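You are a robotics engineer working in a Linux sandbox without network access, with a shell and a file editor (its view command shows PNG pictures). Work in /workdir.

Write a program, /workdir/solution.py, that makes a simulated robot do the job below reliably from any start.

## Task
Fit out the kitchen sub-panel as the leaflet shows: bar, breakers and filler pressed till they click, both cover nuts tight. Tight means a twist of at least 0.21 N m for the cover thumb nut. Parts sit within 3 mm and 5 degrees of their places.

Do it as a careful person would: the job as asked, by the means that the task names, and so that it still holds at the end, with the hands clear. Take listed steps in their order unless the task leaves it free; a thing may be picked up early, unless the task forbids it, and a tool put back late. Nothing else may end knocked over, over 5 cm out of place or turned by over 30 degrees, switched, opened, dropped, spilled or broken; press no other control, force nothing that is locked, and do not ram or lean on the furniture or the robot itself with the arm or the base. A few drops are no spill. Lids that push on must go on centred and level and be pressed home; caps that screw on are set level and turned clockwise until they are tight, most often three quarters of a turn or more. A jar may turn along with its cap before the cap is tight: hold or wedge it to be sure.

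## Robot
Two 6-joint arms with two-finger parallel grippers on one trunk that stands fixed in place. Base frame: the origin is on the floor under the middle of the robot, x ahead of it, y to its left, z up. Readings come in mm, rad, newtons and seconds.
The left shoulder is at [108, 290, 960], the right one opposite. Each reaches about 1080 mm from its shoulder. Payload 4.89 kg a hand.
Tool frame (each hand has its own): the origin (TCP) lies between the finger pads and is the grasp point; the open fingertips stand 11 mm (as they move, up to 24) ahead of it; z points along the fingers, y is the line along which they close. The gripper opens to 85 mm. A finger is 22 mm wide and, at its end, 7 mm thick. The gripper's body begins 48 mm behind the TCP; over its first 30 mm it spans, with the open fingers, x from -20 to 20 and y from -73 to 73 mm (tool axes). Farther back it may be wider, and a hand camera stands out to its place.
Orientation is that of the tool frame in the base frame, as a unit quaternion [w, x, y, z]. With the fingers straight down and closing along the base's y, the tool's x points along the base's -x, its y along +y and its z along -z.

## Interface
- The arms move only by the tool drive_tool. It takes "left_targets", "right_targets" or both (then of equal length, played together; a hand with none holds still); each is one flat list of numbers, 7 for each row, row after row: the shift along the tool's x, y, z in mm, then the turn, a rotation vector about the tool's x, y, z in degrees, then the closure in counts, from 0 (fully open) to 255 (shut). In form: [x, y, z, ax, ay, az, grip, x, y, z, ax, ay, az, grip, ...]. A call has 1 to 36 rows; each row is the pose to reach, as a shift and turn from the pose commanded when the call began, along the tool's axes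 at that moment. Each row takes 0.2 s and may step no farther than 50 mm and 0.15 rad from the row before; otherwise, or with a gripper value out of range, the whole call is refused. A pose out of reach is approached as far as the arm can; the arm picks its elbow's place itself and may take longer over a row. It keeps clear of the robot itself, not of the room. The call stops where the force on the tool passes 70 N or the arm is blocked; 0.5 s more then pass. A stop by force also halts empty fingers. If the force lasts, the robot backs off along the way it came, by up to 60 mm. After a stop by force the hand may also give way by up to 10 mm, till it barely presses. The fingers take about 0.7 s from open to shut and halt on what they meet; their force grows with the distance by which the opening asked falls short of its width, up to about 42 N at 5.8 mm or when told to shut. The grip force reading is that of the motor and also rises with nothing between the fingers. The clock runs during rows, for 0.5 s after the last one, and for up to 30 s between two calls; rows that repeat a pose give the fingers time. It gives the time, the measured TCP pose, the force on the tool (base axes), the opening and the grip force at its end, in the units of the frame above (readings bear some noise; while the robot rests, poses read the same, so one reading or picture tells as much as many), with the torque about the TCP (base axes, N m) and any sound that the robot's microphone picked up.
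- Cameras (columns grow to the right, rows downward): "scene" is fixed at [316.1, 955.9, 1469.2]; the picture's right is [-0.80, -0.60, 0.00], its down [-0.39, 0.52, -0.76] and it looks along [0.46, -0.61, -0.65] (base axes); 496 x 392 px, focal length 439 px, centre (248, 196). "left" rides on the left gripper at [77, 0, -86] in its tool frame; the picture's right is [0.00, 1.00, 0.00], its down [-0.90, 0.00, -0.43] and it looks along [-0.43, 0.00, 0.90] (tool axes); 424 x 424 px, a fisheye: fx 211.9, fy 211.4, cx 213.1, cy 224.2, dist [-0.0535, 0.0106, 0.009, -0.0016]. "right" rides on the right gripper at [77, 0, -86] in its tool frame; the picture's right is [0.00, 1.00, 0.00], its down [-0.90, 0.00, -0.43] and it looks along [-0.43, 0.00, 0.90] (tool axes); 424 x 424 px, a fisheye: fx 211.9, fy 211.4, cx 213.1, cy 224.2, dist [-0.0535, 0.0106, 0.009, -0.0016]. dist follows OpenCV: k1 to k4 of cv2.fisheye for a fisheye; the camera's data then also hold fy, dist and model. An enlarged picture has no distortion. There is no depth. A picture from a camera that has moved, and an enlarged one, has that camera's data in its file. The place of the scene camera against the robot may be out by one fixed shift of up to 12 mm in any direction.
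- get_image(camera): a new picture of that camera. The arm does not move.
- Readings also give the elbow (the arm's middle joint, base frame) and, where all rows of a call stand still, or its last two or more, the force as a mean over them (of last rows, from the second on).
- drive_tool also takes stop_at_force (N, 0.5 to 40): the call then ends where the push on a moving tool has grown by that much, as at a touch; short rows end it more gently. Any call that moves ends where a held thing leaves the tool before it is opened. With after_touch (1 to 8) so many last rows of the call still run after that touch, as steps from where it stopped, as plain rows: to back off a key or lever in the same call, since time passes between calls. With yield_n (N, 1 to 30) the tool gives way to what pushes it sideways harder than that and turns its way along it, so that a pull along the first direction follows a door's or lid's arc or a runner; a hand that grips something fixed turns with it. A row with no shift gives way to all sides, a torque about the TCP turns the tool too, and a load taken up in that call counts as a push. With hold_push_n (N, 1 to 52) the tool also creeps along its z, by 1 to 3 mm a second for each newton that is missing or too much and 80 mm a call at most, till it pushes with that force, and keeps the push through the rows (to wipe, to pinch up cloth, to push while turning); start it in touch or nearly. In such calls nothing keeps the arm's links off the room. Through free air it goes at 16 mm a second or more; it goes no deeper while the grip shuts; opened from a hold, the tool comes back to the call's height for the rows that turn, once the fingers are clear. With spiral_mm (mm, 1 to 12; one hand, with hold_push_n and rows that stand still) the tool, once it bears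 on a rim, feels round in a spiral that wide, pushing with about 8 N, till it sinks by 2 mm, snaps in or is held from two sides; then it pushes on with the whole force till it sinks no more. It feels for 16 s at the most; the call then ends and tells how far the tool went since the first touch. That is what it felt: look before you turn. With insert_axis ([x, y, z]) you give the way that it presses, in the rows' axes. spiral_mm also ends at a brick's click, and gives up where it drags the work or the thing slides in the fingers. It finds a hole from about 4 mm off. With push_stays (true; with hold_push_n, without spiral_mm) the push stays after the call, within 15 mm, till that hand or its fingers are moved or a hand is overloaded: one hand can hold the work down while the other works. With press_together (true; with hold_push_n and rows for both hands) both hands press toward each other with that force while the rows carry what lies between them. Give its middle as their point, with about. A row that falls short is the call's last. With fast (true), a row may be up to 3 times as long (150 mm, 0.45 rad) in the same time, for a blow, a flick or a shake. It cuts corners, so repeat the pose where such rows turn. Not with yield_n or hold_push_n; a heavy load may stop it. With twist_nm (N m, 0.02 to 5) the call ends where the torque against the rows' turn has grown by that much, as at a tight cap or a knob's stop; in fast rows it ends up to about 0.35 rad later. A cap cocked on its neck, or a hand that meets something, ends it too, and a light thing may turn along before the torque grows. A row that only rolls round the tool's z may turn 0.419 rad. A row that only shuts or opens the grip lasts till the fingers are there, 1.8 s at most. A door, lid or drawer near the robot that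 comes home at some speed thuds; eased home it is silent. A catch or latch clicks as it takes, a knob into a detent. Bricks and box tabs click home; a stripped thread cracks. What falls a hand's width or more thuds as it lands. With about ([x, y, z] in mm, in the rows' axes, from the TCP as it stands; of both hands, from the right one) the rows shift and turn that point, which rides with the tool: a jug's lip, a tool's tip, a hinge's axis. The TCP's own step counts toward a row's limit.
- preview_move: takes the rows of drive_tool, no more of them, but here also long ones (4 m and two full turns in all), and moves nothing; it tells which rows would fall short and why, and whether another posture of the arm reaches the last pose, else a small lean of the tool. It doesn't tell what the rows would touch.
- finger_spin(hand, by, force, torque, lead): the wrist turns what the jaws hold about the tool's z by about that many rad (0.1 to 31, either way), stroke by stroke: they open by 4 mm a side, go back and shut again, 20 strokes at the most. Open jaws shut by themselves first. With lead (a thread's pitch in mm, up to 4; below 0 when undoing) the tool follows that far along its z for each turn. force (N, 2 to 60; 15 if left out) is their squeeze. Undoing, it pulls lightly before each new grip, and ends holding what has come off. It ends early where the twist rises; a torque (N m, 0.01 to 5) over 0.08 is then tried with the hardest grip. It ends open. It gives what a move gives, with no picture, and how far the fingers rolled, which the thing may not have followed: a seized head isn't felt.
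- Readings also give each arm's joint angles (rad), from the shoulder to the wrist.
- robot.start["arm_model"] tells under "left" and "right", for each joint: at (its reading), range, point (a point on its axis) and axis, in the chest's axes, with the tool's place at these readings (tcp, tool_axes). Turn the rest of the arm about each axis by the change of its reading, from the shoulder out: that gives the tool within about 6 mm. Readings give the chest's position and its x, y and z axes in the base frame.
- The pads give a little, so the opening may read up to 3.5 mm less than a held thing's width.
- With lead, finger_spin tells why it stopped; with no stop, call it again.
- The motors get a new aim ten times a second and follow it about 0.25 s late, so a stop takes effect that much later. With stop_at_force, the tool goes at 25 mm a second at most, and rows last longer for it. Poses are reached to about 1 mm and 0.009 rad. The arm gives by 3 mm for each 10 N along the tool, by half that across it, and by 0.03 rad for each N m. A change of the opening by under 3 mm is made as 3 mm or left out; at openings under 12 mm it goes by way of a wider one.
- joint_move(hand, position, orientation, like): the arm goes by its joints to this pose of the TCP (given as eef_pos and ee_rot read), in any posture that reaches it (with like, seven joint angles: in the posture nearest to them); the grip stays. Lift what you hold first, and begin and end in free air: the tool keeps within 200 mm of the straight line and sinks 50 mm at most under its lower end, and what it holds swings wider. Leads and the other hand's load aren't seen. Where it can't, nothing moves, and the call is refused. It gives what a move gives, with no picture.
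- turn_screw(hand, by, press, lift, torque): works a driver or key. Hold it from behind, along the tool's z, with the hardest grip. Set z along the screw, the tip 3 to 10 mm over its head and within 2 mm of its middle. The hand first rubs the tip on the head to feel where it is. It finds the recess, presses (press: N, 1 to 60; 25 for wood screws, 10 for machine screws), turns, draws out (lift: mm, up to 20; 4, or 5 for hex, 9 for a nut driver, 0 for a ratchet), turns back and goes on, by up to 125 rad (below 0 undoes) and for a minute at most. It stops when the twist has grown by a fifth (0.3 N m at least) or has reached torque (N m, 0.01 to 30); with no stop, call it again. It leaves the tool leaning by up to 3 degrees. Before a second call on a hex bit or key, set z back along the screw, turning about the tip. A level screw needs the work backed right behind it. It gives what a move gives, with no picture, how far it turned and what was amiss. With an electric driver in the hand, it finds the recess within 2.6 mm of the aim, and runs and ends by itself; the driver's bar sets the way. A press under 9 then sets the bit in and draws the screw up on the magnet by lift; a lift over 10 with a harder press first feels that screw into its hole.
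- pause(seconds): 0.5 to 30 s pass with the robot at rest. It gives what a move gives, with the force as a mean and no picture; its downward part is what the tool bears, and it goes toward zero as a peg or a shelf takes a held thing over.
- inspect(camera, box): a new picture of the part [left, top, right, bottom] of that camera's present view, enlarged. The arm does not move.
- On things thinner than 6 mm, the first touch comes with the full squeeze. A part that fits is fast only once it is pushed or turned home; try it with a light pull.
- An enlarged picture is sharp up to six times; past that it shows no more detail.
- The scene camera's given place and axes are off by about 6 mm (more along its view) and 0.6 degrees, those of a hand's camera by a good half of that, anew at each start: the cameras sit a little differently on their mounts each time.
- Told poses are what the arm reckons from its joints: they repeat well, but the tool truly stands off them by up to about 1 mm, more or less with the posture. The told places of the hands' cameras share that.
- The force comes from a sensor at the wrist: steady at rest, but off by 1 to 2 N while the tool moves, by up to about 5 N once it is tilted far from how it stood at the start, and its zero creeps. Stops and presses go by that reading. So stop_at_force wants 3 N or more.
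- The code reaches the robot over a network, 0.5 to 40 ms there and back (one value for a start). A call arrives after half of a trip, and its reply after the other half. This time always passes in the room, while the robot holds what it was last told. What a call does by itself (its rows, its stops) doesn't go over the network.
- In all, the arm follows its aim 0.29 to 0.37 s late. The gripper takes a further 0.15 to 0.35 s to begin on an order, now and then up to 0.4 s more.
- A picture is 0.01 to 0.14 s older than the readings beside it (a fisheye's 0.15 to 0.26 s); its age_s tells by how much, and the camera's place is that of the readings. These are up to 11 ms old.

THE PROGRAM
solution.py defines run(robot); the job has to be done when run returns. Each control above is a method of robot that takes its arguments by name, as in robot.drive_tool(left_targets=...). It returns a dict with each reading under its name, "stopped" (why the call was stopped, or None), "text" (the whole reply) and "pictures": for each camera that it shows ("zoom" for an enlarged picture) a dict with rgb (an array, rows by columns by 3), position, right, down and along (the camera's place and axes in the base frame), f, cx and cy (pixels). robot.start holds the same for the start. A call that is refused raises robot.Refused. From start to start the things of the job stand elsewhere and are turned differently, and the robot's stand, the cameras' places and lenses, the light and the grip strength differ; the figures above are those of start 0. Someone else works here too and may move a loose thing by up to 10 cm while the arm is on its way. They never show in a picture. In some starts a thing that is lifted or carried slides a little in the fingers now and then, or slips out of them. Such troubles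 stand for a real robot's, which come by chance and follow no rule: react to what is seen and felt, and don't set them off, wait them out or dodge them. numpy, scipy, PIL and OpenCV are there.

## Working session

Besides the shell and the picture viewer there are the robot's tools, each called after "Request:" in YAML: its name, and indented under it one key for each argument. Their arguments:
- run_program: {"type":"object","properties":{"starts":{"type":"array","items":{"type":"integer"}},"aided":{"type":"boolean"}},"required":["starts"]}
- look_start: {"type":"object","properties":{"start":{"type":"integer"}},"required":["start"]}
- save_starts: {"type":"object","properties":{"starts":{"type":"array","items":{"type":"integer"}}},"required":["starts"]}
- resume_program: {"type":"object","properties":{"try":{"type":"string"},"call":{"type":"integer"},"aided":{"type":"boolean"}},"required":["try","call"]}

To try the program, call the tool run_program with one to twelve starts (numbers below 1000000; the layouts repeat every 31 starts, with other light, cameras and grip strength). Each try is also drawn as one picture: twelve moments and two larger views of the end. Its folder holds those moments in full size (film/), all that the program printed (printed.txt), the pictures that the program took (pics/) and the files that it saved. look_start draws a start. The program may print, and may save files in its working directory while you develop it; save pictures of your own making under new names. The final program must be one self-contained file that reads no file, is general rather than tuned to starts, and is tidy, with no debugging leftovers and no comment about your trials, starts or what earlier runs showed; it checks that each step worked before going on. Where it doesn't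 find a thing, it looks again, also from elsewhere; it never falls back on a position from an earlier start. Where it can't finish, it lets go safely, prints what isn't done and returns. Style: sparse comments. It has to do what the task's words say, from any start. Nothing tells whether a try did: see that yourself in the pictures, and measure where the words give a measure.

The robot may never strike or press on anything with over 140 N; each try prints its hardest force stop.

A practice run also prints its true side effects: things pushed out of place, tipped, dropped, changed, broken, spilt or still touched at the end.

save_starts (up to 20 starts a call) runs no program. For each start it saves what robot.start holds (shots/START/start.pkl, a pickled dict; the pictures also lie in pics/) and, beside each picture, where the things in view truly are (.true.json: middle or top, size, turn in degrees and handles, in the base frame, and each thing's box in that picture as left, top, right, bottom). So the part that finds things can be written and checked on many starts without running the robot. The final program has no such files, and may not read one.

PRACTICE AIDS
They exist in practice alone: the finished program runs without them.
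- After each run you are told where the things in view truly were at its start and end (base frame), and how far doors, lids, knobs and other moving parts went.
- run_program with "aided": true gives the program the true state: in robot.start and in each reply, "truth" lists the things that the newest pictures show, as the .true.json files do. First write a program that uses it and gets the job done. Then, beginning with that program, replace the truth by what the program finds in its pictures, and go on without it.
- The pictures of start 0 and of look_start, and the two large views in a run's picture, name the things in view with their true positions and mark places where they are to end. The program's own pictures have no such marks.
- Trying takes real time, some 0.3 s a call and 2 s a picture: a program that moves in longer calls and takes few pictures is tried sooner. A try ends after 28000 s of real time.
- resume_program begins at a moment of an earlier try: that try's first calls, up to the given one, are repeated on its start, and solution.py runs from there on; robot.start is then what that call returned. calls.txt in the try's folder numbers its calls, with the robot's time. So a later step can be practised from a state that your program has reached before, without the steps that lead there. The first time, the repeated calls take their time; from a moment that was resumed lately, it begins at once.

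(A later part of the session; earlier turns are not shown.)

```bash
cd /workdir && cat src/f_hand.py src/b_arm.py src/g_fit.py
```

```text
from e_view import *  #DEV
# ---------------------------------------------------------------- the hands

class Link:
    """The robot, its newest readings and the number of clicks heard so far."""

    def __init__(self, robot):
        self.robot, self.reply, self.clicks = robot, robot.start, 0

    def call(self, control, **arguments):
        try:
            self.reply = getattr(self.robot, control)(**arguments)
        except self.robot.Refused as refusal:
            raise Trouble(f"{control} was refused: {refusal}") from None
        trace(control, arguments, self.reply)  #DEV
        heard = " ".join(line for line in self.reply["text"].splitlines() if line.startswith("heard"))
        self.clicks += "snap" in heard or "click" in heard
        return self.reply


@functools.lru_cache(maxsize=None)
def jaws(width):
    """The two fingers in the tool frame, their ends first."""
    tip, y = fingertip(width), width / 2
    side = [(-11, 11, y, y + 7.5, tip - 6, tip), (-11, 11, y, y + 14, tip - 36, tip - 6),
            (-8, 8, y + 14, y + 21, tip - 38, tip - 22), (-19.5, 19.5, max(y - 3, 0), y + 16, tip - 60, tip - 38),
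            (-13, 13, y + 16, y + 31, tip - 56, tip - 40), (-20, 20, 0, y * 0.7 + 44, tip - 74, tip - 56),
            (-20, 20, 0, max(y + 31, 68), -112, tip - 74)]
    return Boxes.spans([(x0, x1, s * y0, s * y1, z0, z1) for x0, x1, y0, y1, z0, z1 in side for s in (-1, 1)])


class Hand:
    """An arm with its gripper and camera.

    bias takes its pose readings to where its camera places things; aim is the pose last commanded, as it would read.
    """

    def __init__(self, link, name):
        self.link, self.name = link, name
        start = link.robot.start
        self.arm = Kinematics(start["arm_model"][name], np.array(start["chest position"]))
        self.lens = start["pictures"][name]
        self.aim, self.bias, self.pairs = self.told, np.eye(4), []
        self.camera = inv(self.told) @ camera_pose(self.lens)
        self.mount, self.grey = np.eye(4), np.full(3, 45.0)
        self.palm = (Boxes.spans([(-40, 40, -40, 40, -160, -72), (0, 75, -20, 20, -135, -105)])
                     + Boxes.spans([(-20, 20, -20, 20, -30, 3)]).at(self.camera))
        self.closure = 0
        self.load, self.tried = Boxes(), []

    def reading(self, what):
        return self.link.reply[f"{self.name}_{what}"]

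    @property
    def told(self):
        return pose(self.reading("eef_pos"), Rotation.from_quat(np.roll(self.reading("ee_rot"), -1)).as_matrix())

    @property
    def T(self):
        return self.bias @ self.told

    @property
    def aimed(self):
        return self.bias @ self.aim

    @property
    def width(self):
        return self.reading("grip_width")

    def tries(self, T):
        """How often it has lately tried in vain to grip something at about this pose."""
        return sum(within(T, other, 7, 9) for other in self.tried)

    def outfit(self, width=None):
        """Gripper, camera and load in the tool frame."""
        return jaws(int(np.clip(self.width if width is None else width, 0, 85))) + self.palm + self.load

    def figure(self, q, outfit):
        return outfit.at(self.arm.chain(q)[0]) + self.arm.links(q)

    def body(self, T=None, outfit=None, spare=-20):
        """Hand and arm at a pose, as they stand if none is given. None if it is out of reach."""
        T = self.T if T is None else T
        q = self.arm.solve(T, spare)
        return None if q is None else (self.outfit() if outfit is None else outfit).at(T) + self.arm.links(q)

    def room(self, T, obstacles, outfit=None, spare=6.0):
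        body = self.body(T, outfit, spare)
        return -np.inf if body is None else body.clearance(obstacles)

    # -- moving

    def play(self, poses, **options):
        """Runs rows through the poses. Returns why the call was stopped, if it was."""
        for first in range(0, len(poses), 36):
            here, before = inv(self.aimed), self.told
            steps = [here @ T for T in poses[first:first + 36]]
            rows = [(*D[:3, 3], *np.degrees(rotvec(D)), self.closure) for D in steps]
            rows = meddle(self, rows, options)  #DEV
            stopped = self.link.call("drive_tool", **{self.name + "_targets": np.ravel(rows).tolist()}, **options)["stopped"]
            aim, told = self.aim @ steps[-1], self.told
            if stopped:
                way = unit((aim - self.aim)[:3, 3])
                aim[:3, 3] += way * (way @ (told - aim)[:3, 3])
            lost = not within(aim, told, 2.5, 1.5)
            self.aim = blend(aim, told, 1 if lost else 0.2 * (not stopped and gap(before, told)[0] > 1))
            if stopped and "left the tool" in stopped:
                raise Trouble(f"a part slipped out of the {self.name} hand")
            if stopped:
                return stopped
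        return None

    def glide(self, T, step=30.0):
        distance, angle = gap(self.aimed, T)
        count = int(max(distance, 5 * angle) / step) + 1
        self.follow([blend(self.aimed, T, (i + 1) / count) for i in range(count)])

    def follow(self, poses):
        stopped = self.play(poses + poses[-1:] * 3)
        if not stopped and gap(self.T, poses[-1])[0] > 2:
            stopped = gap(self.T, poses[-1])[0] < 40 and self.play(poses[-1:] * 3)
        if stopped or not within(self.T, poses[-1], 12, 5):
            raise Trouble(f"the {self.name} hand did not arrive: {stopped or 'out of reach'}")

    def feel(self, T, force, slowly=6.0, step=1.0):
        """Goes straight to a pose, the last of the way slowly. True if it stops at a touch."""
        A = self.aimed
        length = max(gap(A, T)[0], 0.5)
        marks = np.r_[np.arange(5, length - slowly, 5.0), np.arange(length, max(length - slowly, 0), -step)[::-1]]
        return bool(self.play([blend(A, T, mark / length) for mark in marks] + [T, T], stop_at_force=force))

    def inward(self, T):
        return unit((self.arm.base - T[:3, 3]) * (1, 1, 0))

    def raised(self, T, height):
        """The pose lifted to a height, drawn toward the shoulder as far as need be."""
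        options = [pose(self.inward(T) * pull + EZ * (height - T[2, 3])) @ T for pull in range(0, 200, 15)]
        return next((P for P in options if self.arm.solve(P, 3) is not None), options[0])

    def sweep(self, qa, qb):
        A, B = self.arm.chain(qa)[0], self.arm.chain(qb)[0]
        count = int(max(gap(A, B)[0] / 42, gap(A, B)[1] / 7.2, abs(qb[5] - qa[5]) / 0.2)) + 1
        while True:
            qs = [qa + (qb - qa) * (i + 1) / count for i in range(count)]
            poses = [self.arm.chain(q)[0] for q in qs]
            if all(within(a, b, 44, 7.6) for a, b in zip([A] + poses, poses)):
                return list(zip(poses, qs))
            count += 1 + count // 8

    def travel(self, goal, *obstacles):
        """Goes to a pose through free air, over the obstacles if need be."""
        here, outfit = self.aimed, self.outfit()
        ends = [self.arm.solve(here, -20), self.arm.solve(goal, 0)]
        if any(q is None for q in ends):
            raise Trouble("a pose is out of reach")
        margins = [min(14, *(self.figure(q, outfit).clearance(boxes) for q in ends)) - 2 for boxes in obstacles]
        top = max(here[2, 3], goal[2, 3])
        for lift in (None, 0, 40, 90, 150, 230):
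            via = [] if lift is None else [self.arm.solve(self.raised(T, top + lift), 0) for T in (here, goal)]
            if any(q is None for q in via):
                continue
            stops, rows = [ends[0], *via, ends[1]], []
            for qa, qb in zip(stops, stops[1:]):
                leg = self.sweep(qa, qb)
                rows += leg + leg[-1:]
            if all(self.figure(q, outfit).clearance(boxes) >= margin
                   for _, q in rows for boxes, margin in zip(obstacles, margins)):
                return self.follow([T for T, _ in rows[:-2]] + [goal])
        raise Trouble(f"no free way for the {self.name} hand")

    def grip(self, width):
        self.closure = int(np.clip((85.2 - width) * 3, 0, 255))
        self.play([self.aimed])

    def spin(self, **options):
        reply = self.link.call("finger_spin", hand=self.name, **options)
        self.aim, self.closure = self.told, int((85.2 - self.width) * 3)
        return reply["text"]

    # -- looking

    def snap(self, point, span):
        """An enlarged picture of what lies within span around a point."""
        lens, d = self.lens, apply(inv(self.T @ self.camera @ self.mount), point)
        off = np.arctan2(norm(d[:2]), d[2])
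        radius = off * np.polyval([*lens["dist"][::-1], 1], off ** 2)
        size = np.array(lens["rgb"].shape[1::-1]) - 1
        half = np.clip(lens["f"] * np.arctan(span / 2 / norm(d)), size[0] / 12, size[0] / 2.3)
        middle = np.clip((lens["cx"], lens["cy"]) + lens["f"] * radius * unit(d[:2]), half, size - half)
        reply = self.link.robot.inspect(camera=self.name, box=[*(middle - half).tolist(), *(middle + half).tolist()])
        keep(reply, self)  #DEV
        picture = reply["pictures"]["zoom"]
        self.reconcile(camera_pose(picture))
        tool = camera_pose(picture) @ inv(self.camera)
        return View(picture, tool, self.mount, self.grey, jaws(round(min(self.width, 85))).at(tool).grown(1.5))

    def reconcile(self, camera):
        """Works out the bias, and the camera's place on the hand, from all the pairs of readings so far."""
        self.pairs.append((self.told, camera))
        A = np.vstack([np.hstack([T[:3, :3], np.eye(3)]) for T, _ in self.pairs] + [0.2 * np.eye(6)[3:]])
        x = np.linalg.lstsq(A, np.concatenate([(C - T)[:3, 3] for T, C in self.pairs] + [np.zeros(3)]), rcond=None)[0]
        R = Rotation.from_matrix([T[:3, :3].T @ C[:3, :3] for T, C in self.pairs]).mean().as_matrix()
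        self.camera, self.bias = pose(x[:3], R), pose(x[3:])

    def viewpoint(self, point, back, distance, obstacles, yaw=None):
        """A tool pose that puts the camera at a distance from a point, in the direction back. None if there is none."""
        wish = heading(self.T @ DOWN) if yaw is None else yaw
        for extra in (0, 30, -30, 60, -60, 90, -90, 130, -130, 180):
            T = frame((0, 0, 0), -back, -turn(EZ, wish + extra)[:3, 0]) @ turn(EY, 10)
            T[:3, 3] = point + distance * back - T[:3, :3] @ self.camera[:3, 3]
            if self.room(T, obstacles) > 14:
                return T
        return None


def direction(azimuth, slope):
    return (turn(EZ, azimuth) @ turn(EY, slope))[:3, 2]


from a_geom import *  #DEV
# ---------------------------------------------------------------- the arms

class Kinematics:
    """Closed-form kinematics of one arm, elbow up and wrist outward."""

    def __init__(self, model, chest):
        p = np.array(model["point"])
        normal, tool = np.array(model["axis"][1]), np.array(model["tool_axes"][2])
        self.side = np.sign(p[0, 1])
        self.base = p[0] + chest
        self.upper, self.fore = norm(cross(p[3] - p[1], normal)), norm(cross(p[4] - p[3], normal))
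        self.offset = (p[5] - p[0]) @ normal
        self.wrist = abs((p[6] - p[5]) @ np.array(model["axis"][5]))
        self.hand = (np.array(model["tcp"]) - p[5]) @ tool
        self.range = np.array(model["range"])[[0, 1, 3, 4, 5, 6]]

    def solve(self, T, spare=6.0):
        """Joint angles (rad) for a tool pose with some reach to spare, or None. Below 0, joint limits are ignored."""
        z = T[:3, 2]
        W = T[:3, 3] - self.hand * z - self.base
        r = np.hypot(W[0], W[1])
        if r < abs(self.offset) + 60:
            return None
        phi = np.arctan2(W[1], W[0]) - np.arcsin(self.offset / r)
        u, n = np.array([np.cos(phi), np.sin(phi), 0]), np.array([-np.sin(phi), np.cos(phi), 0])
        if abs(z @ n) > 0.94:
            return None
        e = unit(cross(z, n))
        out, up = (W - self.wrist * e) @ u, W[2] - self.wrist * e[2]
        d = np.hypot(out, up)
        if not 250 < d < self.upper + self.fore - spare:
            return None
        elbow = np.arccos(min((d * d - self.upper ** 2 - self.fore ** 2) / (2 * self.upper * self.fore), 1))
        lift = np.arctan2(out, up) - np.arctan2(self.fore * np.sin(elbow), self.upper + self.fore * np.cos(elbow))
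        pitch = lift + elbow - np.arctan2(-e[2], e @ u)
        roll = np.arctan2(-cross(e, T[:3, 0]) @ z, -e @ T[:3, 0])
        q = np.array([-self.side * phi, lift, elbow, pitch, np.pi / 2 + self.side * np.arcsin(z @ n), -self.side * roll])
        return q if spare < 0 or np.all((q > self.range[:, 0] + 0.04) & (q < self.range[:, 1] - 0.04)) else None

    def chain(self, q):
        """Tool pose, the arm plane's normal and the places of the joints."""
        phi = -self.side * q[0]
        u, n = np.array([np.cos(phi), np.sin(phi), 0]), np.array([-np.sin(phi), np.cos(phi), 0])
        elbow = self.base + self.upper * (u * np.sin(q[1]) + EZ * np.cos(q[1]))
        first = elbow + self.fore * (u * np.sin(q[1] + q[2]) + EZ * np.cos(q[1] + q[2]))
        a = q[1] + q[2] - q[3]
        e = u * np.cos(a) - EZ * np.sin(a)
        second = first + self.offset * n
        third = second + self.wrist * e
        lean = self.side * (q[4] - np.pi / 2)
        z = cross(n, e) * np.cos(lean) + n * np.sin(lean)
        x = -e * np.cos(q[5]) + self.side * cross(z, e) * np.sin(q[5])
        return frame(third + self.hand * z, z, x), n, e, (elbow, first, second, third)

    def links(self, q):
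        T, n, e, (elbow, first, second, third) = self.chain(q)
        out = n * np.sign(self.offset)
        return Boxes.join([Boxes.rod(elbow, first, n, (48, 48)),
                           Boxes.rod(first - 62 * out, second, e, (42, 42)),
                           Boxes.rod(second - 62 * e, third, n, (42, 42)),
                           Boxes.rod(third - 62 * T[:3, 2], third + 100 * T[:3, 2], e, (42, 42))])


def fingertip(width):
    """How far the fingertips stand ahead of the TCP at an opening."""
    return np.sqrt(57.5 ** 2 - (width / 2 - 5.7) ** 2) - 33


from f_hand import *  #DEV
# ---------------------------------------------------------------- fitting shapes to pictures

FREE, LEVEL = (20, 20, 20, 15, 15, 15), (20, 20, 20, 0.02, 0.02, 10)


def refine(kind, T, views, screen=Boxes(), reaches=(3, 2, 1.4, 1), slack=FREE, axes=np.eye(3), apparent=None):
    """Draws a pose onto the edges in the views. Returns it, and the share of its edges that were found.

    slack tells how far the pose may shift along and turn about the axes.
    Given the pose as it is apparent in each view alone, the camera's mount is corrected as well.
    """
    give = np.kron(np.eye(4), axes) * np.r_[slack[:3], np.radians(slack[3:]), np.repeat((4, 0.01), 3)]
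    size = 12 if apparent else 6
    prior, moved = np.linalg.inv(give @ give.T)[:size, :size], np.zeros(size)
    seen, hits = [], [np.zeros(0)]
    for n, reach in enumerate((*reaches, None)):
        if n % 3 == 0:
            seen = [(v, i) for v in views for i in [v.visible(kind.edges, kind.solid, T, screen)] if len(i) > 3]
        centre, H, g = apply(T, kind.middle), prior.copy(), prior @ moved
        for view, i in seen:
            first = apparent and n == 0
            plane, w = view.match(kind.edges, i, apparent[view] if first else T, reach or 1)
            X = apply(T, kind.edges.p[i])
            r = ((X - view.T[:3, 3]) * plane).sum(1)
            pixel = norm(centre - view.T[:3, 3]) / view.f
            if reach is None:
                hits.append((w > 0) * np.exp(-0.5 * (r / (0.3 + 0.5 * pixel)) ** 2))
                continue
            C = view.T
            J = np.hstack([plane, np.cross(X - centre, plane), -plane @ C[:3, :3],
                           -np.cross(X - C[:3, 3], plane) @ C[:3, :3]])[:, :size]
            w = w / (1 if first else 1 + (r / (0.5 * reach)) ** 2) ** 2 / (0.3 + pixel) ** 2
            H += J.T @ (J * w[:, None])
            g += J.T @ (w * r)
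        if reach is not None:
            step = -np.linalg.solve(H, g)
            moved += step
            T = nudge(T, step[:6], centre)
            if apparent:
                views[0].mount[:] = views[0].mount @ pose(step[6:9], rotation(step[9:]))
    hits = np.concatenate(hits)
    return T, hits.sum() / max(len(hits), 20)


def spot_pattern(view, image, patches, heights, yaws, step=2.5, half=150):
    """Where a flat pattern of patches (x0, x1, y0, y1, value) fits an image of the view best, and how well."""
    x0, x1, y0, y1, _ = patches[0]
    x, y = np.meshgrid(np.arange(x0, x1, step), np.arange(y0, y1, step))
    pattern = np.zeros(x.shape + image.shape[2:], np.float32)
    for a, b, c, d, value in patches:
        pattern[(x >= a) & (x <= b) & (y >= c) & (y <= d)] = value
    lens = np.array([[view.f, 0, view.centre[0]], [0, view.f, view.centre[1]], [0, 0, 1]])
    eye, along = view.T[:3, 3], view.T[:3, 2]
    best = (None, -1.0)
    for z, yaw in itertools.product(heights, yaws):
        plane = pose(eye + along * (z - eye[2]) / along[2]) @ turn(EZ, yaw) @ shift(-half * step, -half * step)
        warp = lens @ (inv(view.T) @ plane)[:3, [0, 1, 3]] * (step, step, 1)
        plan = cv2.warpPerspective(image, warp, (2 * half, 2 * half), flags=cv2.INTER_LINEAR | cv2.WARP_INVERSE_MAP)
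        plan += np.random.default_rng(0).normal(0, 0.01, plan.shape).astype(np.float32)
        _, score, _, (i, j) = cv2.minMaxLoc(cv2.matchTemplate(plan, pattern, cv2.TM_CCOEFF_NORMED))
        if score > best[1]:
            best = plane @ shift(i * step - x0, j * step - y0), score
    return best


def spot_box(view, near=None):
    """The box's pose in one view, from its row of coloured slot labels, or None."""
    hues = {RED: (0.2, -0.14), GREEN: (-0.07, 0.22), BLUE: (-0.18, -0.02), WHITE: (0, 0)}
    patches = [(2, 43, -138, 138, 0)]
    for name, slot in LEAFLET:
        half = PITCH if name == "40" else PITCH / 2
        patches.append((14, 31, slot_y(slot) - half, slot_y(slot) + half, hues[KINDS[name].colour]))
    image = chroma(view.image)
    T = spot_pattern(view, image, patches, range(715, 850, 30), range(-32, 33, 4))[0] if near is None else near @ shift(z=22.7)
    T, score = spot_pattern(view, image, patches, T[2, 3] + np.arange(-18, 19, 4.5), heading(T) + np.arange(-2, 3), 2.0, 170)
    note('box score', score)  #DEV
    return refine(KINDS["box"], T @ shift(z=-22.7), [view], slack=LEVEL)[0] if score > 0.5 else None


def spot_cover(view, level):
    """The cover's rough pose from its bright plate and dark window."""
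    image = np.sqrt(view.image.min(2) / 255)
    patches = [(-107, 107, -167, 167, 0), (-95, 95, -155, 155, 1), (-55.7, -9.8, -128, 128, 0), (12, 26, -30, 30, 0)]
    T, _ = spot_pattern(view, image, patches, [level], range(0, 360, 6), 5.0, 80)
    return spot_pattern(view, image, patches, [level], heading(T) + np.arange(-4, 5))[0] @ shift(z=-3)


def measure_grey(view, box):
    """The colour of the box's grey floor at the brightness of the board."""
    def colours(xs):
        uv = view.project(apply(box, [(x, y, 0) for x in xs for y in range(-120, 121, 8)]))[0]
        return view.sample(view.image, uv[None])[0][view.inside(uv)]

    grey, board = np.median(colours(range(-55, -30, 5)), 0), colours(range(-220, -110, 8))
    brown = chroma(board * 40 / grey)[:, 0] > 0.1
    return grey * (np.median(board[brown].mean(1)) / grey.mean() if brown.sum() > 30 else 1)
```

```bash
cd /workdir && cat src/d_parts.py src/c_shape.py; cat tmp/tr.sh; cat tmp/off.py; cat tmp/ed.py; cat tmp/build.py
```

```text
from c_shape import *  #DEV
# ---------------------------------------------------------------- the parts
# A part's frame is the one it has when fitted: x to the back of the box, y to the left, z up from its foot.

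PITCH = 25.4
LEAFLET = (("40", 0.5), ("GF", 2), ("20", 3), ("15", 4), ("GF", 5), ("20", 7), ("20", 8), ("15", 9))
FILLER_SLOT = 6
STUDS = ((45, 132), (45, -132))


def slot_y(slot):
    return (4.5 - slot) * PITCH


class Grasp:
    """G is the tool's pose in the part's frame. A rough grasp does not lie flat on the part's faces."""

    def __init__(self, G, width, merit=0.0, rough=False):
        self.G, self.width, self.merit, self.rough = G, width, merit, rough


def from_above(width, tip, x=0.0, ys=(0,), yaws=(90, -90)):
    return [Grasp(shift(x, y, tip + fingertip(width)) @ turn(EZ, yaw) @ DOWN, width) for y in ys for yaw in yaws]


class Kind:
    """A sort of thing.

    paints are (box, tone), the most telling first; pinches are (closing axis, box to pinch);
    rests are the directions that can point up; twins are turns after which it looks much the same;
    holds are the grasps that it is fitted with; tell is a dark box that shows which way round it is.
    """

    def __init__(self, name, spans, edges, paints=(), pinches=(), rests=(), twins=(), holds=(), tell=None):
        self.name, self.pinches, self.twins, self.holds = name, pinches, twins, holds
        self.solid, self.edges = Boxes.spans(spans), edges.done()
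        corners = self.solid.corners()
        self.middle, self.radius = (corners.max(0) + corners.min(0)) / 2, norm(np.ptp(corners, axis=0)) / 2
        self.rests = [frame((0, 0, 0), up, EX if abs(up[0]) < 0.5 else EY).T for up in rests]
        spots = [(p, n, tone) for span, tone in paints for p, n in face_spots(span)
                 if not (np.abs(p + n - self.solid.c) < self.solid.h + 0.5).all(1).any()]
        if spots:
            self.spots, self.normals, self.tones = (np.array(column) for column in zip(*spots))
            self.colour = paints[0][1]
            self.telling = np.array([tell is not None and np.all(np.abs(p - tell.c) < tell.h + 0.1) for p in self.spots])
            self.marks = [(Boxes.spans([span]), tone) for span, tone in paints[:1 if self.colour == GREY else 2]]

    def resting(self, rest, yaw=0.0):
        """Its pose on the plane z = 0, with its middle over the origin."""
        T = turn(EZ, yaw) @ rest
        middle = apply(T, self.middle)
        return shift(-middle[0], -middle[1], -self.solid.at(T).corners()[:, 2].min()) @ T


def face_spots(span):
    s = np.reshape(span, (3, 2))
    grid = [lo + (hi - lo) * (np.arange(n) + 0.5) / n for lo, hi in s for n in [int(np.sqrt((hi - lo) / 2.8) + 0.1)]]
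    for k, i in itertools.product(range(3), range(2)):
        for p in itertools.product(*(grid[j] if j != k else [s[k, i]] for j in range(3))):
            yield np.array(p), np.eye(3)[k] * (2 * i - 1)


GREY, WHITE, DARK, RED, GREEN, BLUE = range(6)


def make_breaker(name, colour, half):
    body, cap = (-37, 37, -half, half, 0, 44), (-22, 22, -half, half, 44, 60)
    toggle = (4, 12, 6 - half, half - 6, 60, 69)
    edges = Edges(9).block(*body).block(*cap, bevel=1.5).block(*toggle, bevel=1.2)
    pinches = [(0, cap), (0, body), (1, (-30, 30, -half, half, 6, 44)), (1, cap), (2, (-22, 2, -half, half, 0, 60))]
    return Kind(name, [body, cap, toggle], edges, [(cap, colour), (body, DARK), (toggle, DARK)], pinches,
                [EZ, EY, -EY, EX, -EX], [turn(EZ, 180)], from_above(44, 46, ys=(0, -4)),
                Boxes.spans([(4, 12, 6 - half, half - 6, 61, 69)]))


def make_bar():
    body = (-6, 6, -65, 65, 0, 20)
    edges = Edges(12).block(*body)
    for side, k in itertools.product((-1, 1), range(10)):
        edges.ring(np.array([6 * side, (k - 4.5) * 12, 11.2]), side * EX, 2.86, 4, -1)
    for k in range(10):
        edges.ring(np.array([0, (k - 4.5) * 12, 20.3]), EZ, 3.8, 4)
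    middle = (-6, 6, -50, 50, 0, 20)
    return Kind("bar", [body], edges, [(body, GREY)], [(0, middle), (2, middle)], [EZ, EX, -EX, -EZ],
                [shift(z=10) @ turn(EY, a) @ shift(z=-10) for a in (-10, 10, *range(20, 360, 20))]
                + [shift(y=y) for y in (-24, -12, 12, 24)], from_above(12, 11, ys=(0, -10, 10, -20, 20)))


def make_filler():
    plug, flange = (-22.4, 22.4, -12.1, 12.1, 0, 9), (-27.2, 27.2, -12.1, 12.1, 9, 12)
    knob, stem = (-8, 8, -12, 12, 12, 30), (-8, 8, -12, 12, 0, 30)
    right = [(8, 12), (27.2, 12), (27.2, 9), (22.4, 9), (22.4, 0)]
    edges = Edges(8).prism(right + [(-x, z) for x, z in right[::-1]], 12.1).block(*knob, foot=False, bevel=1.5)
    return Kind("filler", [plug, flange, knob], edges, [(flange, GREY), (plug, GREY), (knob, GREY)],
                [(0, knob), (1, stem), (2, stem)], [EZ, EY, -EY, -EZ], holds=from_above(16, 14))


def make_nut():
    edges = Edges().wall(0, 0, 4, 16, 13.5)
    edges.ring(16 * EZ, EZ, 13.4, 14, wall=True).ring(4 * EZ, -EZ, 13.4, 14, wall=True)
    edges.ring(16 * EZ, EZ, 3.2, 6, -1).ring(0 * EZ, -EZ, 8, 8, wall=True)
    spans = [(-13, 13, -4, 4, 4, 16), (-4, 4, -13, 13, 4, 16), (-9.6, 9.6, -9.6, 9.6, 4, 16), (-6, 6, -6, 6, 0, 4)]
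    return Kind("nut", spans, edges, [(spans[2], DARK)], [(0, (-13.4, 13.4, -4, 4, 4, 16))], [EZ, EY, -EY, -EZ],
                [shift(z=20) @ turn(EX, 180)], from_above(26.8, 5, yaws=range(0, 360, 30)))


def make_cover():
    handle = (12.3, 26.3, -30, 30, 3, 28)
    edges = Edges(14).patch(-95, 95, -155, 155, 3).patch(-55.7, -9.8, -128, 128, 3)
    edges.patch(49, 75, -75, 75, 3, 1).block(*handle, bevel=1.5)
    for x, y in STUDS:
        edges.ring(np.array([x, y, 3]), EZ, 3.75, 8)
    spans = [handle, (-95, -55.7, -155, 155, 0, 3), (-9.8, 95, -155, 155, 0, 3),
             (-56, -9, 128, 155, 0, 3), (-56, -9, -155, -128, 0, 3), (49, 75, -75, 75, 0, 3.1)]
    return Kind("cover", spans, edges, [(span, GREY) for span in spans[:3]], rests=[EZ], holds=from_above(14, 5, 19.3))


def make_box():
    edges = Edges(8)
    for name, slot in LEAFLET:
        half = (PITCH if name == "40" else PITCH / 2) - 0.9
        edges.patch(14, 31, slot_y(slot) - half, slot_y(slot) + half, 22.7, 1)
    for x, y in STUDS:
        edges.wall(x, y, 62, 73, 3).ring(np.array([x, y, 74]), EZ, 3, 8, wall=True)
        edges.polygon([(x + 8.1 * np.cos(a), y + 8.1 * np.sin(a), 58) for a in np.arange(6) * np.pi / 3], 1)
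    edges.piece = 12
    holder = (46, 70, -72, 72, 3, 27)
    edges.block(*holder, foot=False).patch(51.4, 64.6, -65.5, 65.5, 27)
    spans = [(-95, -92, -155, 155, 0, 58), (92, 95, -155, 155, 0, 58), (-95, 95, 152, 155, 0, 58),
             (-95, 95, -155, -152, 0, 58), (-95, 95, -155, 155, 0, 3), (-78, 32, -132, 132, 0, 12), holder,
             (-77, -70, -131, 131, 0, 21), (5, 14, -131, 131, 0, 21)]
    spans += [span for y in slot_y(np.arange(10))
              for span in ((14, 32, y - PITCH / 2, y + PITCH / 2, 0, 22), (-25, -7, y - 1, y + 1, 0, 23))]
    spans += [(x - r, x + r, y - r, y + r, 0, top) for x, y in STUDS for r, top in ((6, 57), (2, 74))]
    return Kind("box", spans, edges)


KINDS = {k.name: k for k in (make_breaker("40", GREEN, 24.9), make_breaker("GF", WHITE, 12.2),
                             make_breaker("20", RED, 12.2), make_breaker("15", BLUE, 12.2),
                             make_bar(), make_filler(), make_nut(), make_cover(), make_box())}

# What is fixed round the box, in its frame: board, table, leaflet, wooden stops, whatever lies beside the board.
BOARD = (-225.5, 309.5, -410, 410, -9, 0)
FIXTURES = (Boxes.spans([BOARD, (-290, 420, -900, 700, -700, -9)])
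            + Boxes.rod(np.array([112, 0, 0]), np.array([305, 0, 265]), EY, (212, 4))
            + Boxes.spans([(-175, -165, -50, -10, 0, 8), (-178, -162, 19, 31, 0, 8), (-178, -162, -91, -79, 0, 8),
                           (-60, 60, 156, 170, 0, 14), (-60, 60, -170, -156, 0, 14), (81, 95, 216, 370, 0, 12),
                           (-189, -174, 216, 370, 0, 12), (-280, 160, -800, -428, -9, 32)]))
CLUTTER = Boxes.spans([(-270, 200, -430, 430, 0, 72)])


from b_arm import *  #DEV
# ---------------------------------------------------------------- shapes

class Edges:
    """Short pieces of a shape's edges.

    p is a piece's middle, t its half span, n and m are the normals of the faces that meet there,
    light points to the brighter side where that is known, and rim pieces show only in outline.
    """

    def __init__(self, piece=7.0):
        self.rows, self.piece = [], piece

    def line(self, a, b, n, m=None, light=(0, 0, 0), rim=0):
        a, b = np.asarray(a, float), np.asarray(b, float)
        count = max(1, round(norm(b - a) / self.piece))
        t = (b - a) / count
        for i in range(count):
            self.rows.append((a + t * (i + 0.5), t / 2, n, n if m is None else m, light, (rim,) * 3))
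        return self

    def polygon(self, corners, light=0):
        corners = np.asarray(corners, float)
        for a, b in zip(corners, np.roll(corners, 1, 0)):
            inward = unit(cross(EZ, b - a))
            self.line(a, b, EZ, light=light * inward * np.sign(inward @ (corners.mean(0) - a)))
        return self

    def patch(self, x0, x1, y0, y1, z, light=0):
        return self.polygon([(x0, y0, z), (x1, y0, z), (x1, y1, z), (x0, y1, z)], light)

    def block(self, *span, foot=True, bevel=0.0):
        s = np.reshape(span[:6], (3, 2))
        for k, i, j in itertools.product(range(3), range(2), range(2)):
            u, v = (k + 1) % 3, (k + 2) % 3
            a, b = np.zeros((2, 3))
            a[[k, u, v]], b[[k, u, v]] = (s[k, 0], s[u, i], s[v, j]), (s[k, 1], s[u, i], s[v, j])
            n, m = np.eye(3)[u] * (2 * i - 1), np.eye(3)[v] * (2 * j - 1)
            low = min(n[2], m[2]) < 0
            if foot or not low:
                inset = 0 if low else 0.25 * bevel * (n + m)
                self.line(a - inset, b - inset, n, m, rim=bevel > 0 and not low)
        return self

    def prism(self, outline, half):
        """An outline of (x, z) that runs clockwise, drawn out along y."""
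        corners = np.insert(np.asarray(outline, float), 1, 0, 1)
        normals = unit(np.cross(np.diff(corners, axis=0), EY))
        for a, b, n, before in zip(corners, corners[1:], normals, [EX * np.sign(corners[0, 0]), *normals]):
            self.line(a - half * EY, a + half * EY, n, before)
            for side in (EY, -EY):
                self.line(a + half * side, b + half * side, n, side)
        return self.line(corners[-1] - half * EY, corners[-1] + half * EY, normals[-1], EX * np.sign(corners[-1, 0]))

    def ring(self, centre, axis, radius, count=6, light=0, wall=False):
        T = frame(centre, axis, EX if abs(axis[0]) < 0.5 else EY)
        for a in np.arange(count) * 2 * np.pi / count:
            out = T[:3, :2] @ (np.cos(a), np.sin(a))
            self.rows.append((centre + out * radius, cross(axis, out) * radius * min(np.pi / count, 0.2), axis,
                              out if wall else axis, -light * out, (0, 0, 0)))
        return self

    def wall(self, x, y, z0, z1, radius):
        for a in np.arange(24) * 15.0:
            out, n, m = (turn(EZ, a + d)[:3, 0] for d in (0, -7.5, 7.5))
            self.line((x, y, z0) + out * radius, (x, y, z1) + out * radius, n, m, rim=1)
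        return self

    def done(self):
        self.p, self.t, self.n, self.m, self.light, rim = np.array(self.rows, float).transpose(1, 0, 2)
        self.rim = rim[:, 0] > 0
        return self


#!/bin/bash
# tr.sh dir [from-pattern] : events only
f=/workdir/runs/$1/trace.txt
sed -n "/${2:-^STEP}/,\$p" $f | grep -v "^   #\|  recheck [^*]*$\|  hunt\|^shut" | cut -c1-150
import sys,re,pickle,numpy as np,cv2
sys.path[:0]=['/workdir/src','/workdir/tmp']
import hooks; hooks.STATE['echo']=True
from l_job import *
from mont import mont
class Run:
    def __init__(s,name):
        s.dir='/workdir/runs/'+name; s.raw={v['n']:v for v in hooks.load(s.dir+'/views.pkl')}
        s.lines=open(s.dir+'/trace.txt').read().split('\n')
        m=[l for l in s.lines if l.startswith('box [')][0]; f=[float(x) for x in re.findall(r'-?\d+\.?\d*',m)]
        s.box=pose(f[:3])@turn(EZ,f[3]); last=s.raw[max(s.raw)]; s.mount=last['mount']; s.grey=last.get('grey')
        if s.grey is None:
            s.grey=np.full(3,45.); s.grey=measure_grey(s.view(min(s.raw)),s.box)
        s.start=int(name.split('start')[1])
    def view(s,n):
        z=s.raw[n]; tool=camera_pose(z)@inv(z['camera'])
        return View(z,tool,s.mount,s.grey,jaws(round(min(z['w'],85))).at(tool).grown(1.5))
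    def before(s,pattern,count=1,k=0):
        last=0; hits=[]
        for l in s.lines:
            m=re.match(r'   #(\d+)',l)
            if m: last=int(m[1])
            elif re.search(pattern,l): hits.append(last)
        ns=[n for n in sorted(s.raw) if n<=hits[k]+1]
        return ns[-count:]
    def hand(s,name='left'):
        class R: start=pickle.load(open(f'/workdir/shots/{s.start%31}/start.pkl','rb'))
        return Hand(Link(R),name)
def draw(view,things,screen=Boxes()):
    im=(255*(np.clip(view.image,0,255)/255.)**.75).astype(np.uint8)[:,:,::-1].copy()
    for (kind,T),c in zip(things,[(0,255,0),(0,0,255),(255,255,0),(255,0,255)]*9):
        i=view.visible(kind.edges,kind.solid,T,screen); e=kind.edges
        for a,b in zip(view.project(apply(T,e.p[i]-e.t[i]*.6))[0],view.project(apply(T,e.p[i]+e.t[i]*.6))[0]):
            cv2.line(im,tuple((a*16).astype(int)),tuple((b*16).astype(int)),c,1,cv2.LINE_AA,4)
    return im
def plan(view,B,z,x0,x1,y0,y1,s=2):
    y,x=np.meshgrid(np.arange(y1,y0,-1/s),np.arange(x1,x0,-1/s))
    uv=view.project(apply(B,np.stack([x,y,0*x+z],-1).reshape(-1,3)))[0].reshape(x.shape+(2,)).astype(np.float32)
    im=(255*(cv2.remap(view.image,uv,None,cv2.INTER_LINEAR)/255)**.75).astype(np.uint8)[:,:,::-1].copy()
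    for v in range(int(np.ceil(x0/50)*50),x1,50): cv2.line(im,(0,int((x1-v)*s)),(12,int((x1-v)*s)),(0,255,0)); cv2.putText(im,str(v),(14,int((x1-v)*s)+4),0,.4,(0,255,0))
    for v in range(int(np.ceil(y0/50)*50),y1,50): cv2.line(im,(int((y1-v)*s),0),(int((y1-v)*s),12),(0,255,0)); cv2.putText(im,str(v),(int((y1-v)*s)-12,24),0,.4,(0,255,0))
    return im
def sub(f,a,b,n=1):
    f='/workdir/src/'+f; s=open(f).read(); assert s.count(a)>=1,(f,a); open(f,'w').write(s.replace(a,b) if n==0 else s.replace(a,b,n))
def between(f,a,b,new):
    f='/workdir/src/'+f; s=open(f).read(); i=s.index(a); j=s.index(b,i); open(f,'w').write(s[:i]+new+s[j:])
"""build.py [dev]: concatenates src into solution.py"""
import sys,glob,re
dev='dev' in sys.argv
out=[]
for f in sorted(glob.glob('/workdir/src/*.py')):
    for l in open(f):
        if '#DEV' in l and (not dev or re.match(r'from [a-z]_\w+ import \*',l)): continue
        out.append(l)
open('/workdir/solution.py','w').write(''.join(out).rstrip()+'\n')
print(len(out),'lines')
```

```bash
cd /workdir && ls tmp/hooks* ; cat tmp/hooks.py 2>/dev/null || cat tmp/hooks/*.py; grep -n "out of reach" -B12 -A6 runs/025_start70/trace.txt | cut -c1-260 | head -80
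```

```text
tmp/hooks.py
import numpy as np, pickle, cv2, os
LOG=[]; VIEWS=[]; STATE={'tag':'', 'file':None,'echo':False}
def note(*a):
    s=' '.join(np.array2string(x,precision=2,suppress_small=True) if isinstance(x,np.ndarray) else ('%.2f'%x if isinstance(x,float) else str(x)) for x in a)
    if STATE['echo']: print(s)
    else:
        with open('trace.txt','a') as f: f.write(s+'\n')
N=[0]
def trace(control,args,r):
    N[0]+=1
    if STATE.pop('dropped',0): r['stopped']='sim: the held thing left the tool'
    h='right' if 'right_targets' in args or args.get('hand')=='right' else 'left'
    rows=len(args.get(h+'_targets',[]))//7
    opts={k:v for k,v in args.items() if not k.endswith('targets')}
    extra=[l for l in r['text'].split('\n') if not l.startswith(('left_','right_','chest','time','left joints','right joints','stops so far','hardest'))]
    note('   #%d %s %s%d t%.0f'%(N[0],control[:5],h[0],rows,r['time']),opts or '',r[h+'_eef_pos'],'F',r[h+'_force'],*(['T',r[h+'_ft_torque'],r[h+'_joint angles'][6]] if 'twist_nm' in args or control[0]=='f' else []),'w',r[h+'_grip_width'],r[h+'_gripper_force'],'STOP '+str(r['stopped']).replace('the force on the tool changed by as much as was asked; the commanded pose now lies on the row\'s line, as far along as the tool','force') if r['stopped'] else '',[e for e in extra if not e.startswith('stopped in row')] or '')
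def keep(reply,hand):
    N[0]+=1
    z=dict(reply['pictures']['zoom']); z['png']=cv2.imencode('.png',np.asarray(z.pop('rgb'),np.uint8))[1]
    z.update(T=hand.T,camera=hand.camera,w=hand.width,truth=reply.get('truth'),tag=STATE['tag'],n=N[0],mount=hand.mount.copy(),grey=hand.grey.copy())
    with open('views.pkl','ab') as f: pickle.dump(z,f)
def load(path):
    out=[]
    with open(path,'rb') as f:
        while True:
            try: z=pickle.load(f)
            except EOFError: return out
            z['rgb']=cv2.imdecode(z.pop('png'),1); out.append(z)
import json,zlib
ALL=json.load(open('/workdir/tmp/meddle.json')); CFG=ALL.get(os.getcwd().split('start')[-1],ALL.get('all',{}))
STATE.update(CFG.get('state',{}))
RNG=np.random.default_rng(zlib.crc32(os.getcwd().encode()))
DROPS={}
def meddle(hand,rows,options):
    """simulated slip: opens the fingers part way through a carry"""
    if not CFG.get('p') or not len(hand.load) or len(rows)<10 or hand.closure<255: return rows
    step=STATE.get('step','')
    if DROPS.get(step,0)>=CFG.get('n',1) or not any(k in step for k in CFG['steps']): return rows
    if STATE.get('bringing') is not None and not options:
        B=np.linalg.inv(STATE['bringing'])@hand.aimed
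        ks=[i for i,r in enumerate(rows[:-3]) if np.all(np.abs((B[:3,:3]@r[:3]+B[:3,3])[:2])<CFG.get('over',(115,175)))]
        p=CFG['p']
    elif options.get('stop_at_force')==5:
        ks=list(range(1,int(len(rows)*.6))); p=CFG.get('land',0); options.clear() if False else 0
    elif not options: ks=list(range(2,len(rows)-3)); p=CFG.get('else',0)
    else: return rows
    if not ks or RNG.random()>p: return rows
    DROPS[step]=DROPS.get(step,0)+1
    k=min(int(RNG.choice(ks)),26)
    c=max(0,int((85.2-hand.width-12)*3))
    note('DROP',step,k,len(rows),options)
    STATE['dropped']=1
    return list(rows[:k+1])+[tuple(rows[k][:6])+(c,)]*5+[rows[k]]*4
def snapshot(bench,tag):
    with open('states.pkl','ab') as f:
        pickle.dump(dict(n=N[0],tag=tag,box=bench.box.T,loose=[(t.kind.name,t.T) for t in bench.loose],fitted=[(t.kind.name,t.T) for t in bench.fitted]),f)
464-   #432 drive l5 t1050  [742.8, 430.1, 826.4] F [-0.4, 0.2, -0.4] w 0.00 31.10  
465-   #433 drive l10 t1052  [743.1, 430.0, 923.5] F [-0.4, -0.3, 0.1] w 0.00 30.10  
466-   #434 drive l1 t1054  [743.1, 429.9, 923.4] F [-0.5, -0.2, 0.1] w 85.20 0.10  
467-   #435 drive l7 t1060  [804.1, 372.5, 888.2] F [-0.2, -0.9, -1.3] w 85.20 0.00  
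468-   #437 drive l11 t1062  [804.0, 488.5, 888.3] F [0.0, 0.6, 1.2] w 85.20 0.00  
469-  recheck filler 0.59 41.09 162.82 *
470-MOVE filler [-99.6   57.25  24.68] tilt 94.32 w 16.00 36 slope 60.00 rough [-100.   -325.     16.85] 5.01
471-   #439 drive l36 t1072  [597.1, 417.1, 860.5] F [-1.4, 0.9, 0.4] w 85.20 0.10  
472-   #440 drive l3 t1073  [597.2, 417.2, 860.5] F [-1.6, 0.7, 0.0] w 85.20 0.00  
473-  hover 0.19 0.22 0.22
474-TROUBLE the filler has moved
475-   #442 drive l8 t1075  [597.4, 417.3, 923.7] F [-1.2, 1.1, 0.3] w 85.20 0.10  
476:TROUBLE a pose is out of reach
477-   #443 drive l4 t1077  [597.4, 417.3, 923.6] F [-1.1, 1.5, 0.2] w 85.20 0.00  
478:TROUBLE a pose is out of reach
479-   #444 drive l4 t1079  [597.4, 417.3, 923.6] F [-1.3, 1.4, 0.1] w 85.20 0.00  
480:TROUBLE a pose is out of reach
481-   #445 drive l4 t1081  [597.4, 417.3, 923.6] F [-1.4, 1.4, -0.1] w 85.20 0.00  
482:TROUBLE a pose is out of reach
483-   #446 drive l4 t1083  [597.4, 417.3, 923.6] F [-1.1, 1.4, -0.2] w 85.20 0.10  
484:TROUBLE a pose is out of reach
485-   #447 drive l4 t1085  [597.4, 417.3, 923.6] F [-1.0, 1.2, 0.1] w 85.20 0.10  
486:TROUBLE a pose is out of reach
487-   #448 drive l4 t1087  [597.4, 417.3, 923.6] F [-1.0, 1.5, -0.1] w 85.20 0.10  
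488:TROUBLE a pose is out of reach
489-   #449 drive l4 t1089  [597.4, 417.3, 923.6] F [-1.0, 1.1, 0.3] w 85.20 0.10  
490:TROUBLE a pose is out of reach
491-   #450 drive l4 t1090  [597.4, 417.3, 923.6] F [-1.2, 1.4, 0.1] w 85.20 0.00  
```

```bash
cd /workdir && sed -n 425,475p runs/025_start70/trace.txt | cut -c1-220; tail -5 runs/025_start70/trace.txt | cut -c1-200; ls runs/025_start70; grep -n "^44[0-3]" runs/025_start70/calls.txt | cut -c1-300
```

```text
   #394 drive l1 t945  [874.3, 353.7, 923.7] F [-0.5, -0.1, 0.0] w 85.20 0.10  
   #395 drive l16 t949  [799.0, 353.8, 1079.3] F [-0.4, 0.1, 0.3] w 85.20 0.00  
   #397 drive l28 t956  [850.7, 253.2, 1064.6] F [-0.2, -0.8, -1.2] w 85.20 0.00  
   #399 drive l36 t963  [851.4, 401.7, 1052.5] F [0.4, 0.2, 0.0] w 85.20 0.10  
   #400 drive l16 t967  [850.8, 454.5, 1065.5] F [0.2, 0.4, 0.7] w 85.20 0.20  
seated cover 0.86 [-0.13  0.54  0.77] [-0.02  0.03 -0.13]
STEP filler plate
   #402 drive l28 t974  [687.2, 513.2, 914.1] F [-0.9, 0.0, 0.0] w 85.20 0.10  
   #404 drive l15 t978  [773.0, 567.0, 875.2] F [1.3, 0.3, 0.2] w 85.20 0.00  
  recheck filler 0.85 1.11 3.05 *
MOVE filler [-165.31  159.72   14.26] tilt 3.05 w 16 30 slope 3.05 
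   #406 drive l25 t984  [688.8, 513.8, 881.6] F [-0.7, 0.0, 0.2] w 85.20 0.00  
  hover 0.85 0.31 0.59
   #408 drive l1 t986  [688.7, 513.9, 881.7] F [-0.8, 0.1, 0.4] w 30.00 0.10  
   #409 drive l24 t991 {'stop_at_force': 6} [688.7, 513.8, 791.5] F [-0.4, -0.1, 0.3] w 30.00 0.00  
   #410 drive l1 t992  [688.7, 513.8, 791.8] F [-0.4, 0.6, 0.7] w 16.40 39.30  
shut 16.40 16
  sight filler 0.68 [ 0.13 -0.02 -0.68]
   #412 drive l11 t995  [688.0, 513.6, 881.7] F [-1.0, 0.2, -0.3] w 16.00 38.60  
DROP filler plate 12 28 {}
   #413 drive l22 t1001  [769.9, 422.9, 890.0] F [-0.4, -0.1, 0.1] w 0.00 31.20 STOP sim: the held thing left the tool 
TROUBLE a part slipped out of the left hand
   #414 drive l5 t1003  [769.9, 422.9, 890.0] F [-0.4, 0.0, 0.3] w 0.00 30.80  
   #415 drive l1 t1004  [769.9, 422.9, 890.0] F [-0.3, 0.0, 0.3] w 30.00 0.10  
   #416 drive l6 t1006  [770.1, 423.1, 923.9] F [-0.3, -0.1, -0.3] w 30.00 0.00  
   #417 drive l22 t1012  [834.8, 374.3, 989.5] F [0.6, -0.7, -0.1] w 30.00 0.00  
   #419 drive l21 t1017  [781.4, 512.0, 985.5] F [0.4, 0.0, 0.7] w 30.00 0.10  
   #421 drive l10 t1019  [781.3, 332.8, 985.4] F [-0.7, -0.1, -0.7] w 30.00 0.10  
  hunt [744. 430. 777.] filler 0.87 -0.56
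found filler [-111.8    77.34   15.98] 137.02
   #423 drive l1 t1022  [781.3, 332.8, 985.4] F [-0.5, -0.6, -0.5] w 85.20 0.20  
   #424 drive l6 t1028  [803.2, 372.9, 888.4] F [-0.2, -0.8, -1.1] w 85.20 0.10  
   #426 drive l11 t1031  [803.7, 488.6, 888.0] F [0.2, 0.7, 0.8] w 85.20 0.00  
  recheck filler 0.89 0.31 1.09 *
DRAG filler [-25.   43.3   0. ] 0.00
   #428 drive l1 t1039  [803.7, 488.5, 888.0] F [0.3, 0.6, 1.3] w 0.00 31.10  
   #429 drive l7 t1041  [742.9, 430.4, 904.5] F [-0.3, 0.1, -0.2] w 0.00 30.80  
   #430 drive l8 t1043  [743.0, 430.1, 829.5] F [-0.5, -0.1, 0.3] w 0.00 30.80  
   #431 drive l22 t1048 {'stop_at_force': 7} [743.7, 430.4, 808.9] F [-1.0, 1.2, 4.2] w 0.00 30.50  
   #432 drive l5 t1050  [742.8, 430.1, 826.4] F [-0.4, 0.2, -0.4] w 0.00 31.10  
   #433 drive l10 t1052  [743.1, 430.0, 923.5] F [-0.4, -0.3, 0.1] w 0.00 30.10  
   #434 drive l1 t1054  [743.1, 429.9, 923.4] F [-0.5, -0.2, 0.1] w 85.20 0.10  
   #435 drive l7 t1060  [804.1, 372.5, 888.2] F [-0.2, -0.9, -1.3] w 85.20 0.00  
   #437 drive l11 t1062  [804.0, 488.5, 888.3] F [0.0, 0.6, 1.2] w 85.20 0.00  
  recheck filler 0.59 41.09 162.82 *
MOVE filler [-99.6   57.25  24.68] tilt 94.32 w 16.00 36 slope 60.00 rough [-100.   -325.     16.85] 5.01
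   #439 drive l36 t1072  [597.1, 417.1, 860.5] F [-1.4, 0.9, 0.4] w 85.20 0.10  
   #440 drive l3 t1073  [597.2, 417.2, 860.5] F [-1.6, 0.7, 0.0] w 85.20 0.00  
  hover 0.19 0.22 0.22
TROUBLE the filler has moved
   #442 drive l8 t1075  [597.4, 417.3, 923.7] F [-1.2, 1.1, 0.3] w 85.20 0.10  
   #448 drive l4 t1087  [597.4, 417.3, 923.6] F [-1.0, 1.5, -0.1] w 85.20 0.10  
TROUBLE a pose is out of reach
   #449 drive l4 t1089  [597.4, 417.3, 923.6] F [-1.0, 1.1, 0.3] w 85.20 0.10  
TROUBLE a pose is out of reach
   #450 drive l4 t1090  [597.4, 417.3, 923.6] F [-1.2, 1.4, 0.1] w 85.20 0.00  
calls.txt
film
film.png
pics
printed.txt
solution.py
states.pkl
trace.txt
views.pkl
440:440 1073.0 s drive_tool
441:441 1073.0 s inspect
442:442 1075.2 s drive_tool
443:443 1077.2 s drive_tool
```

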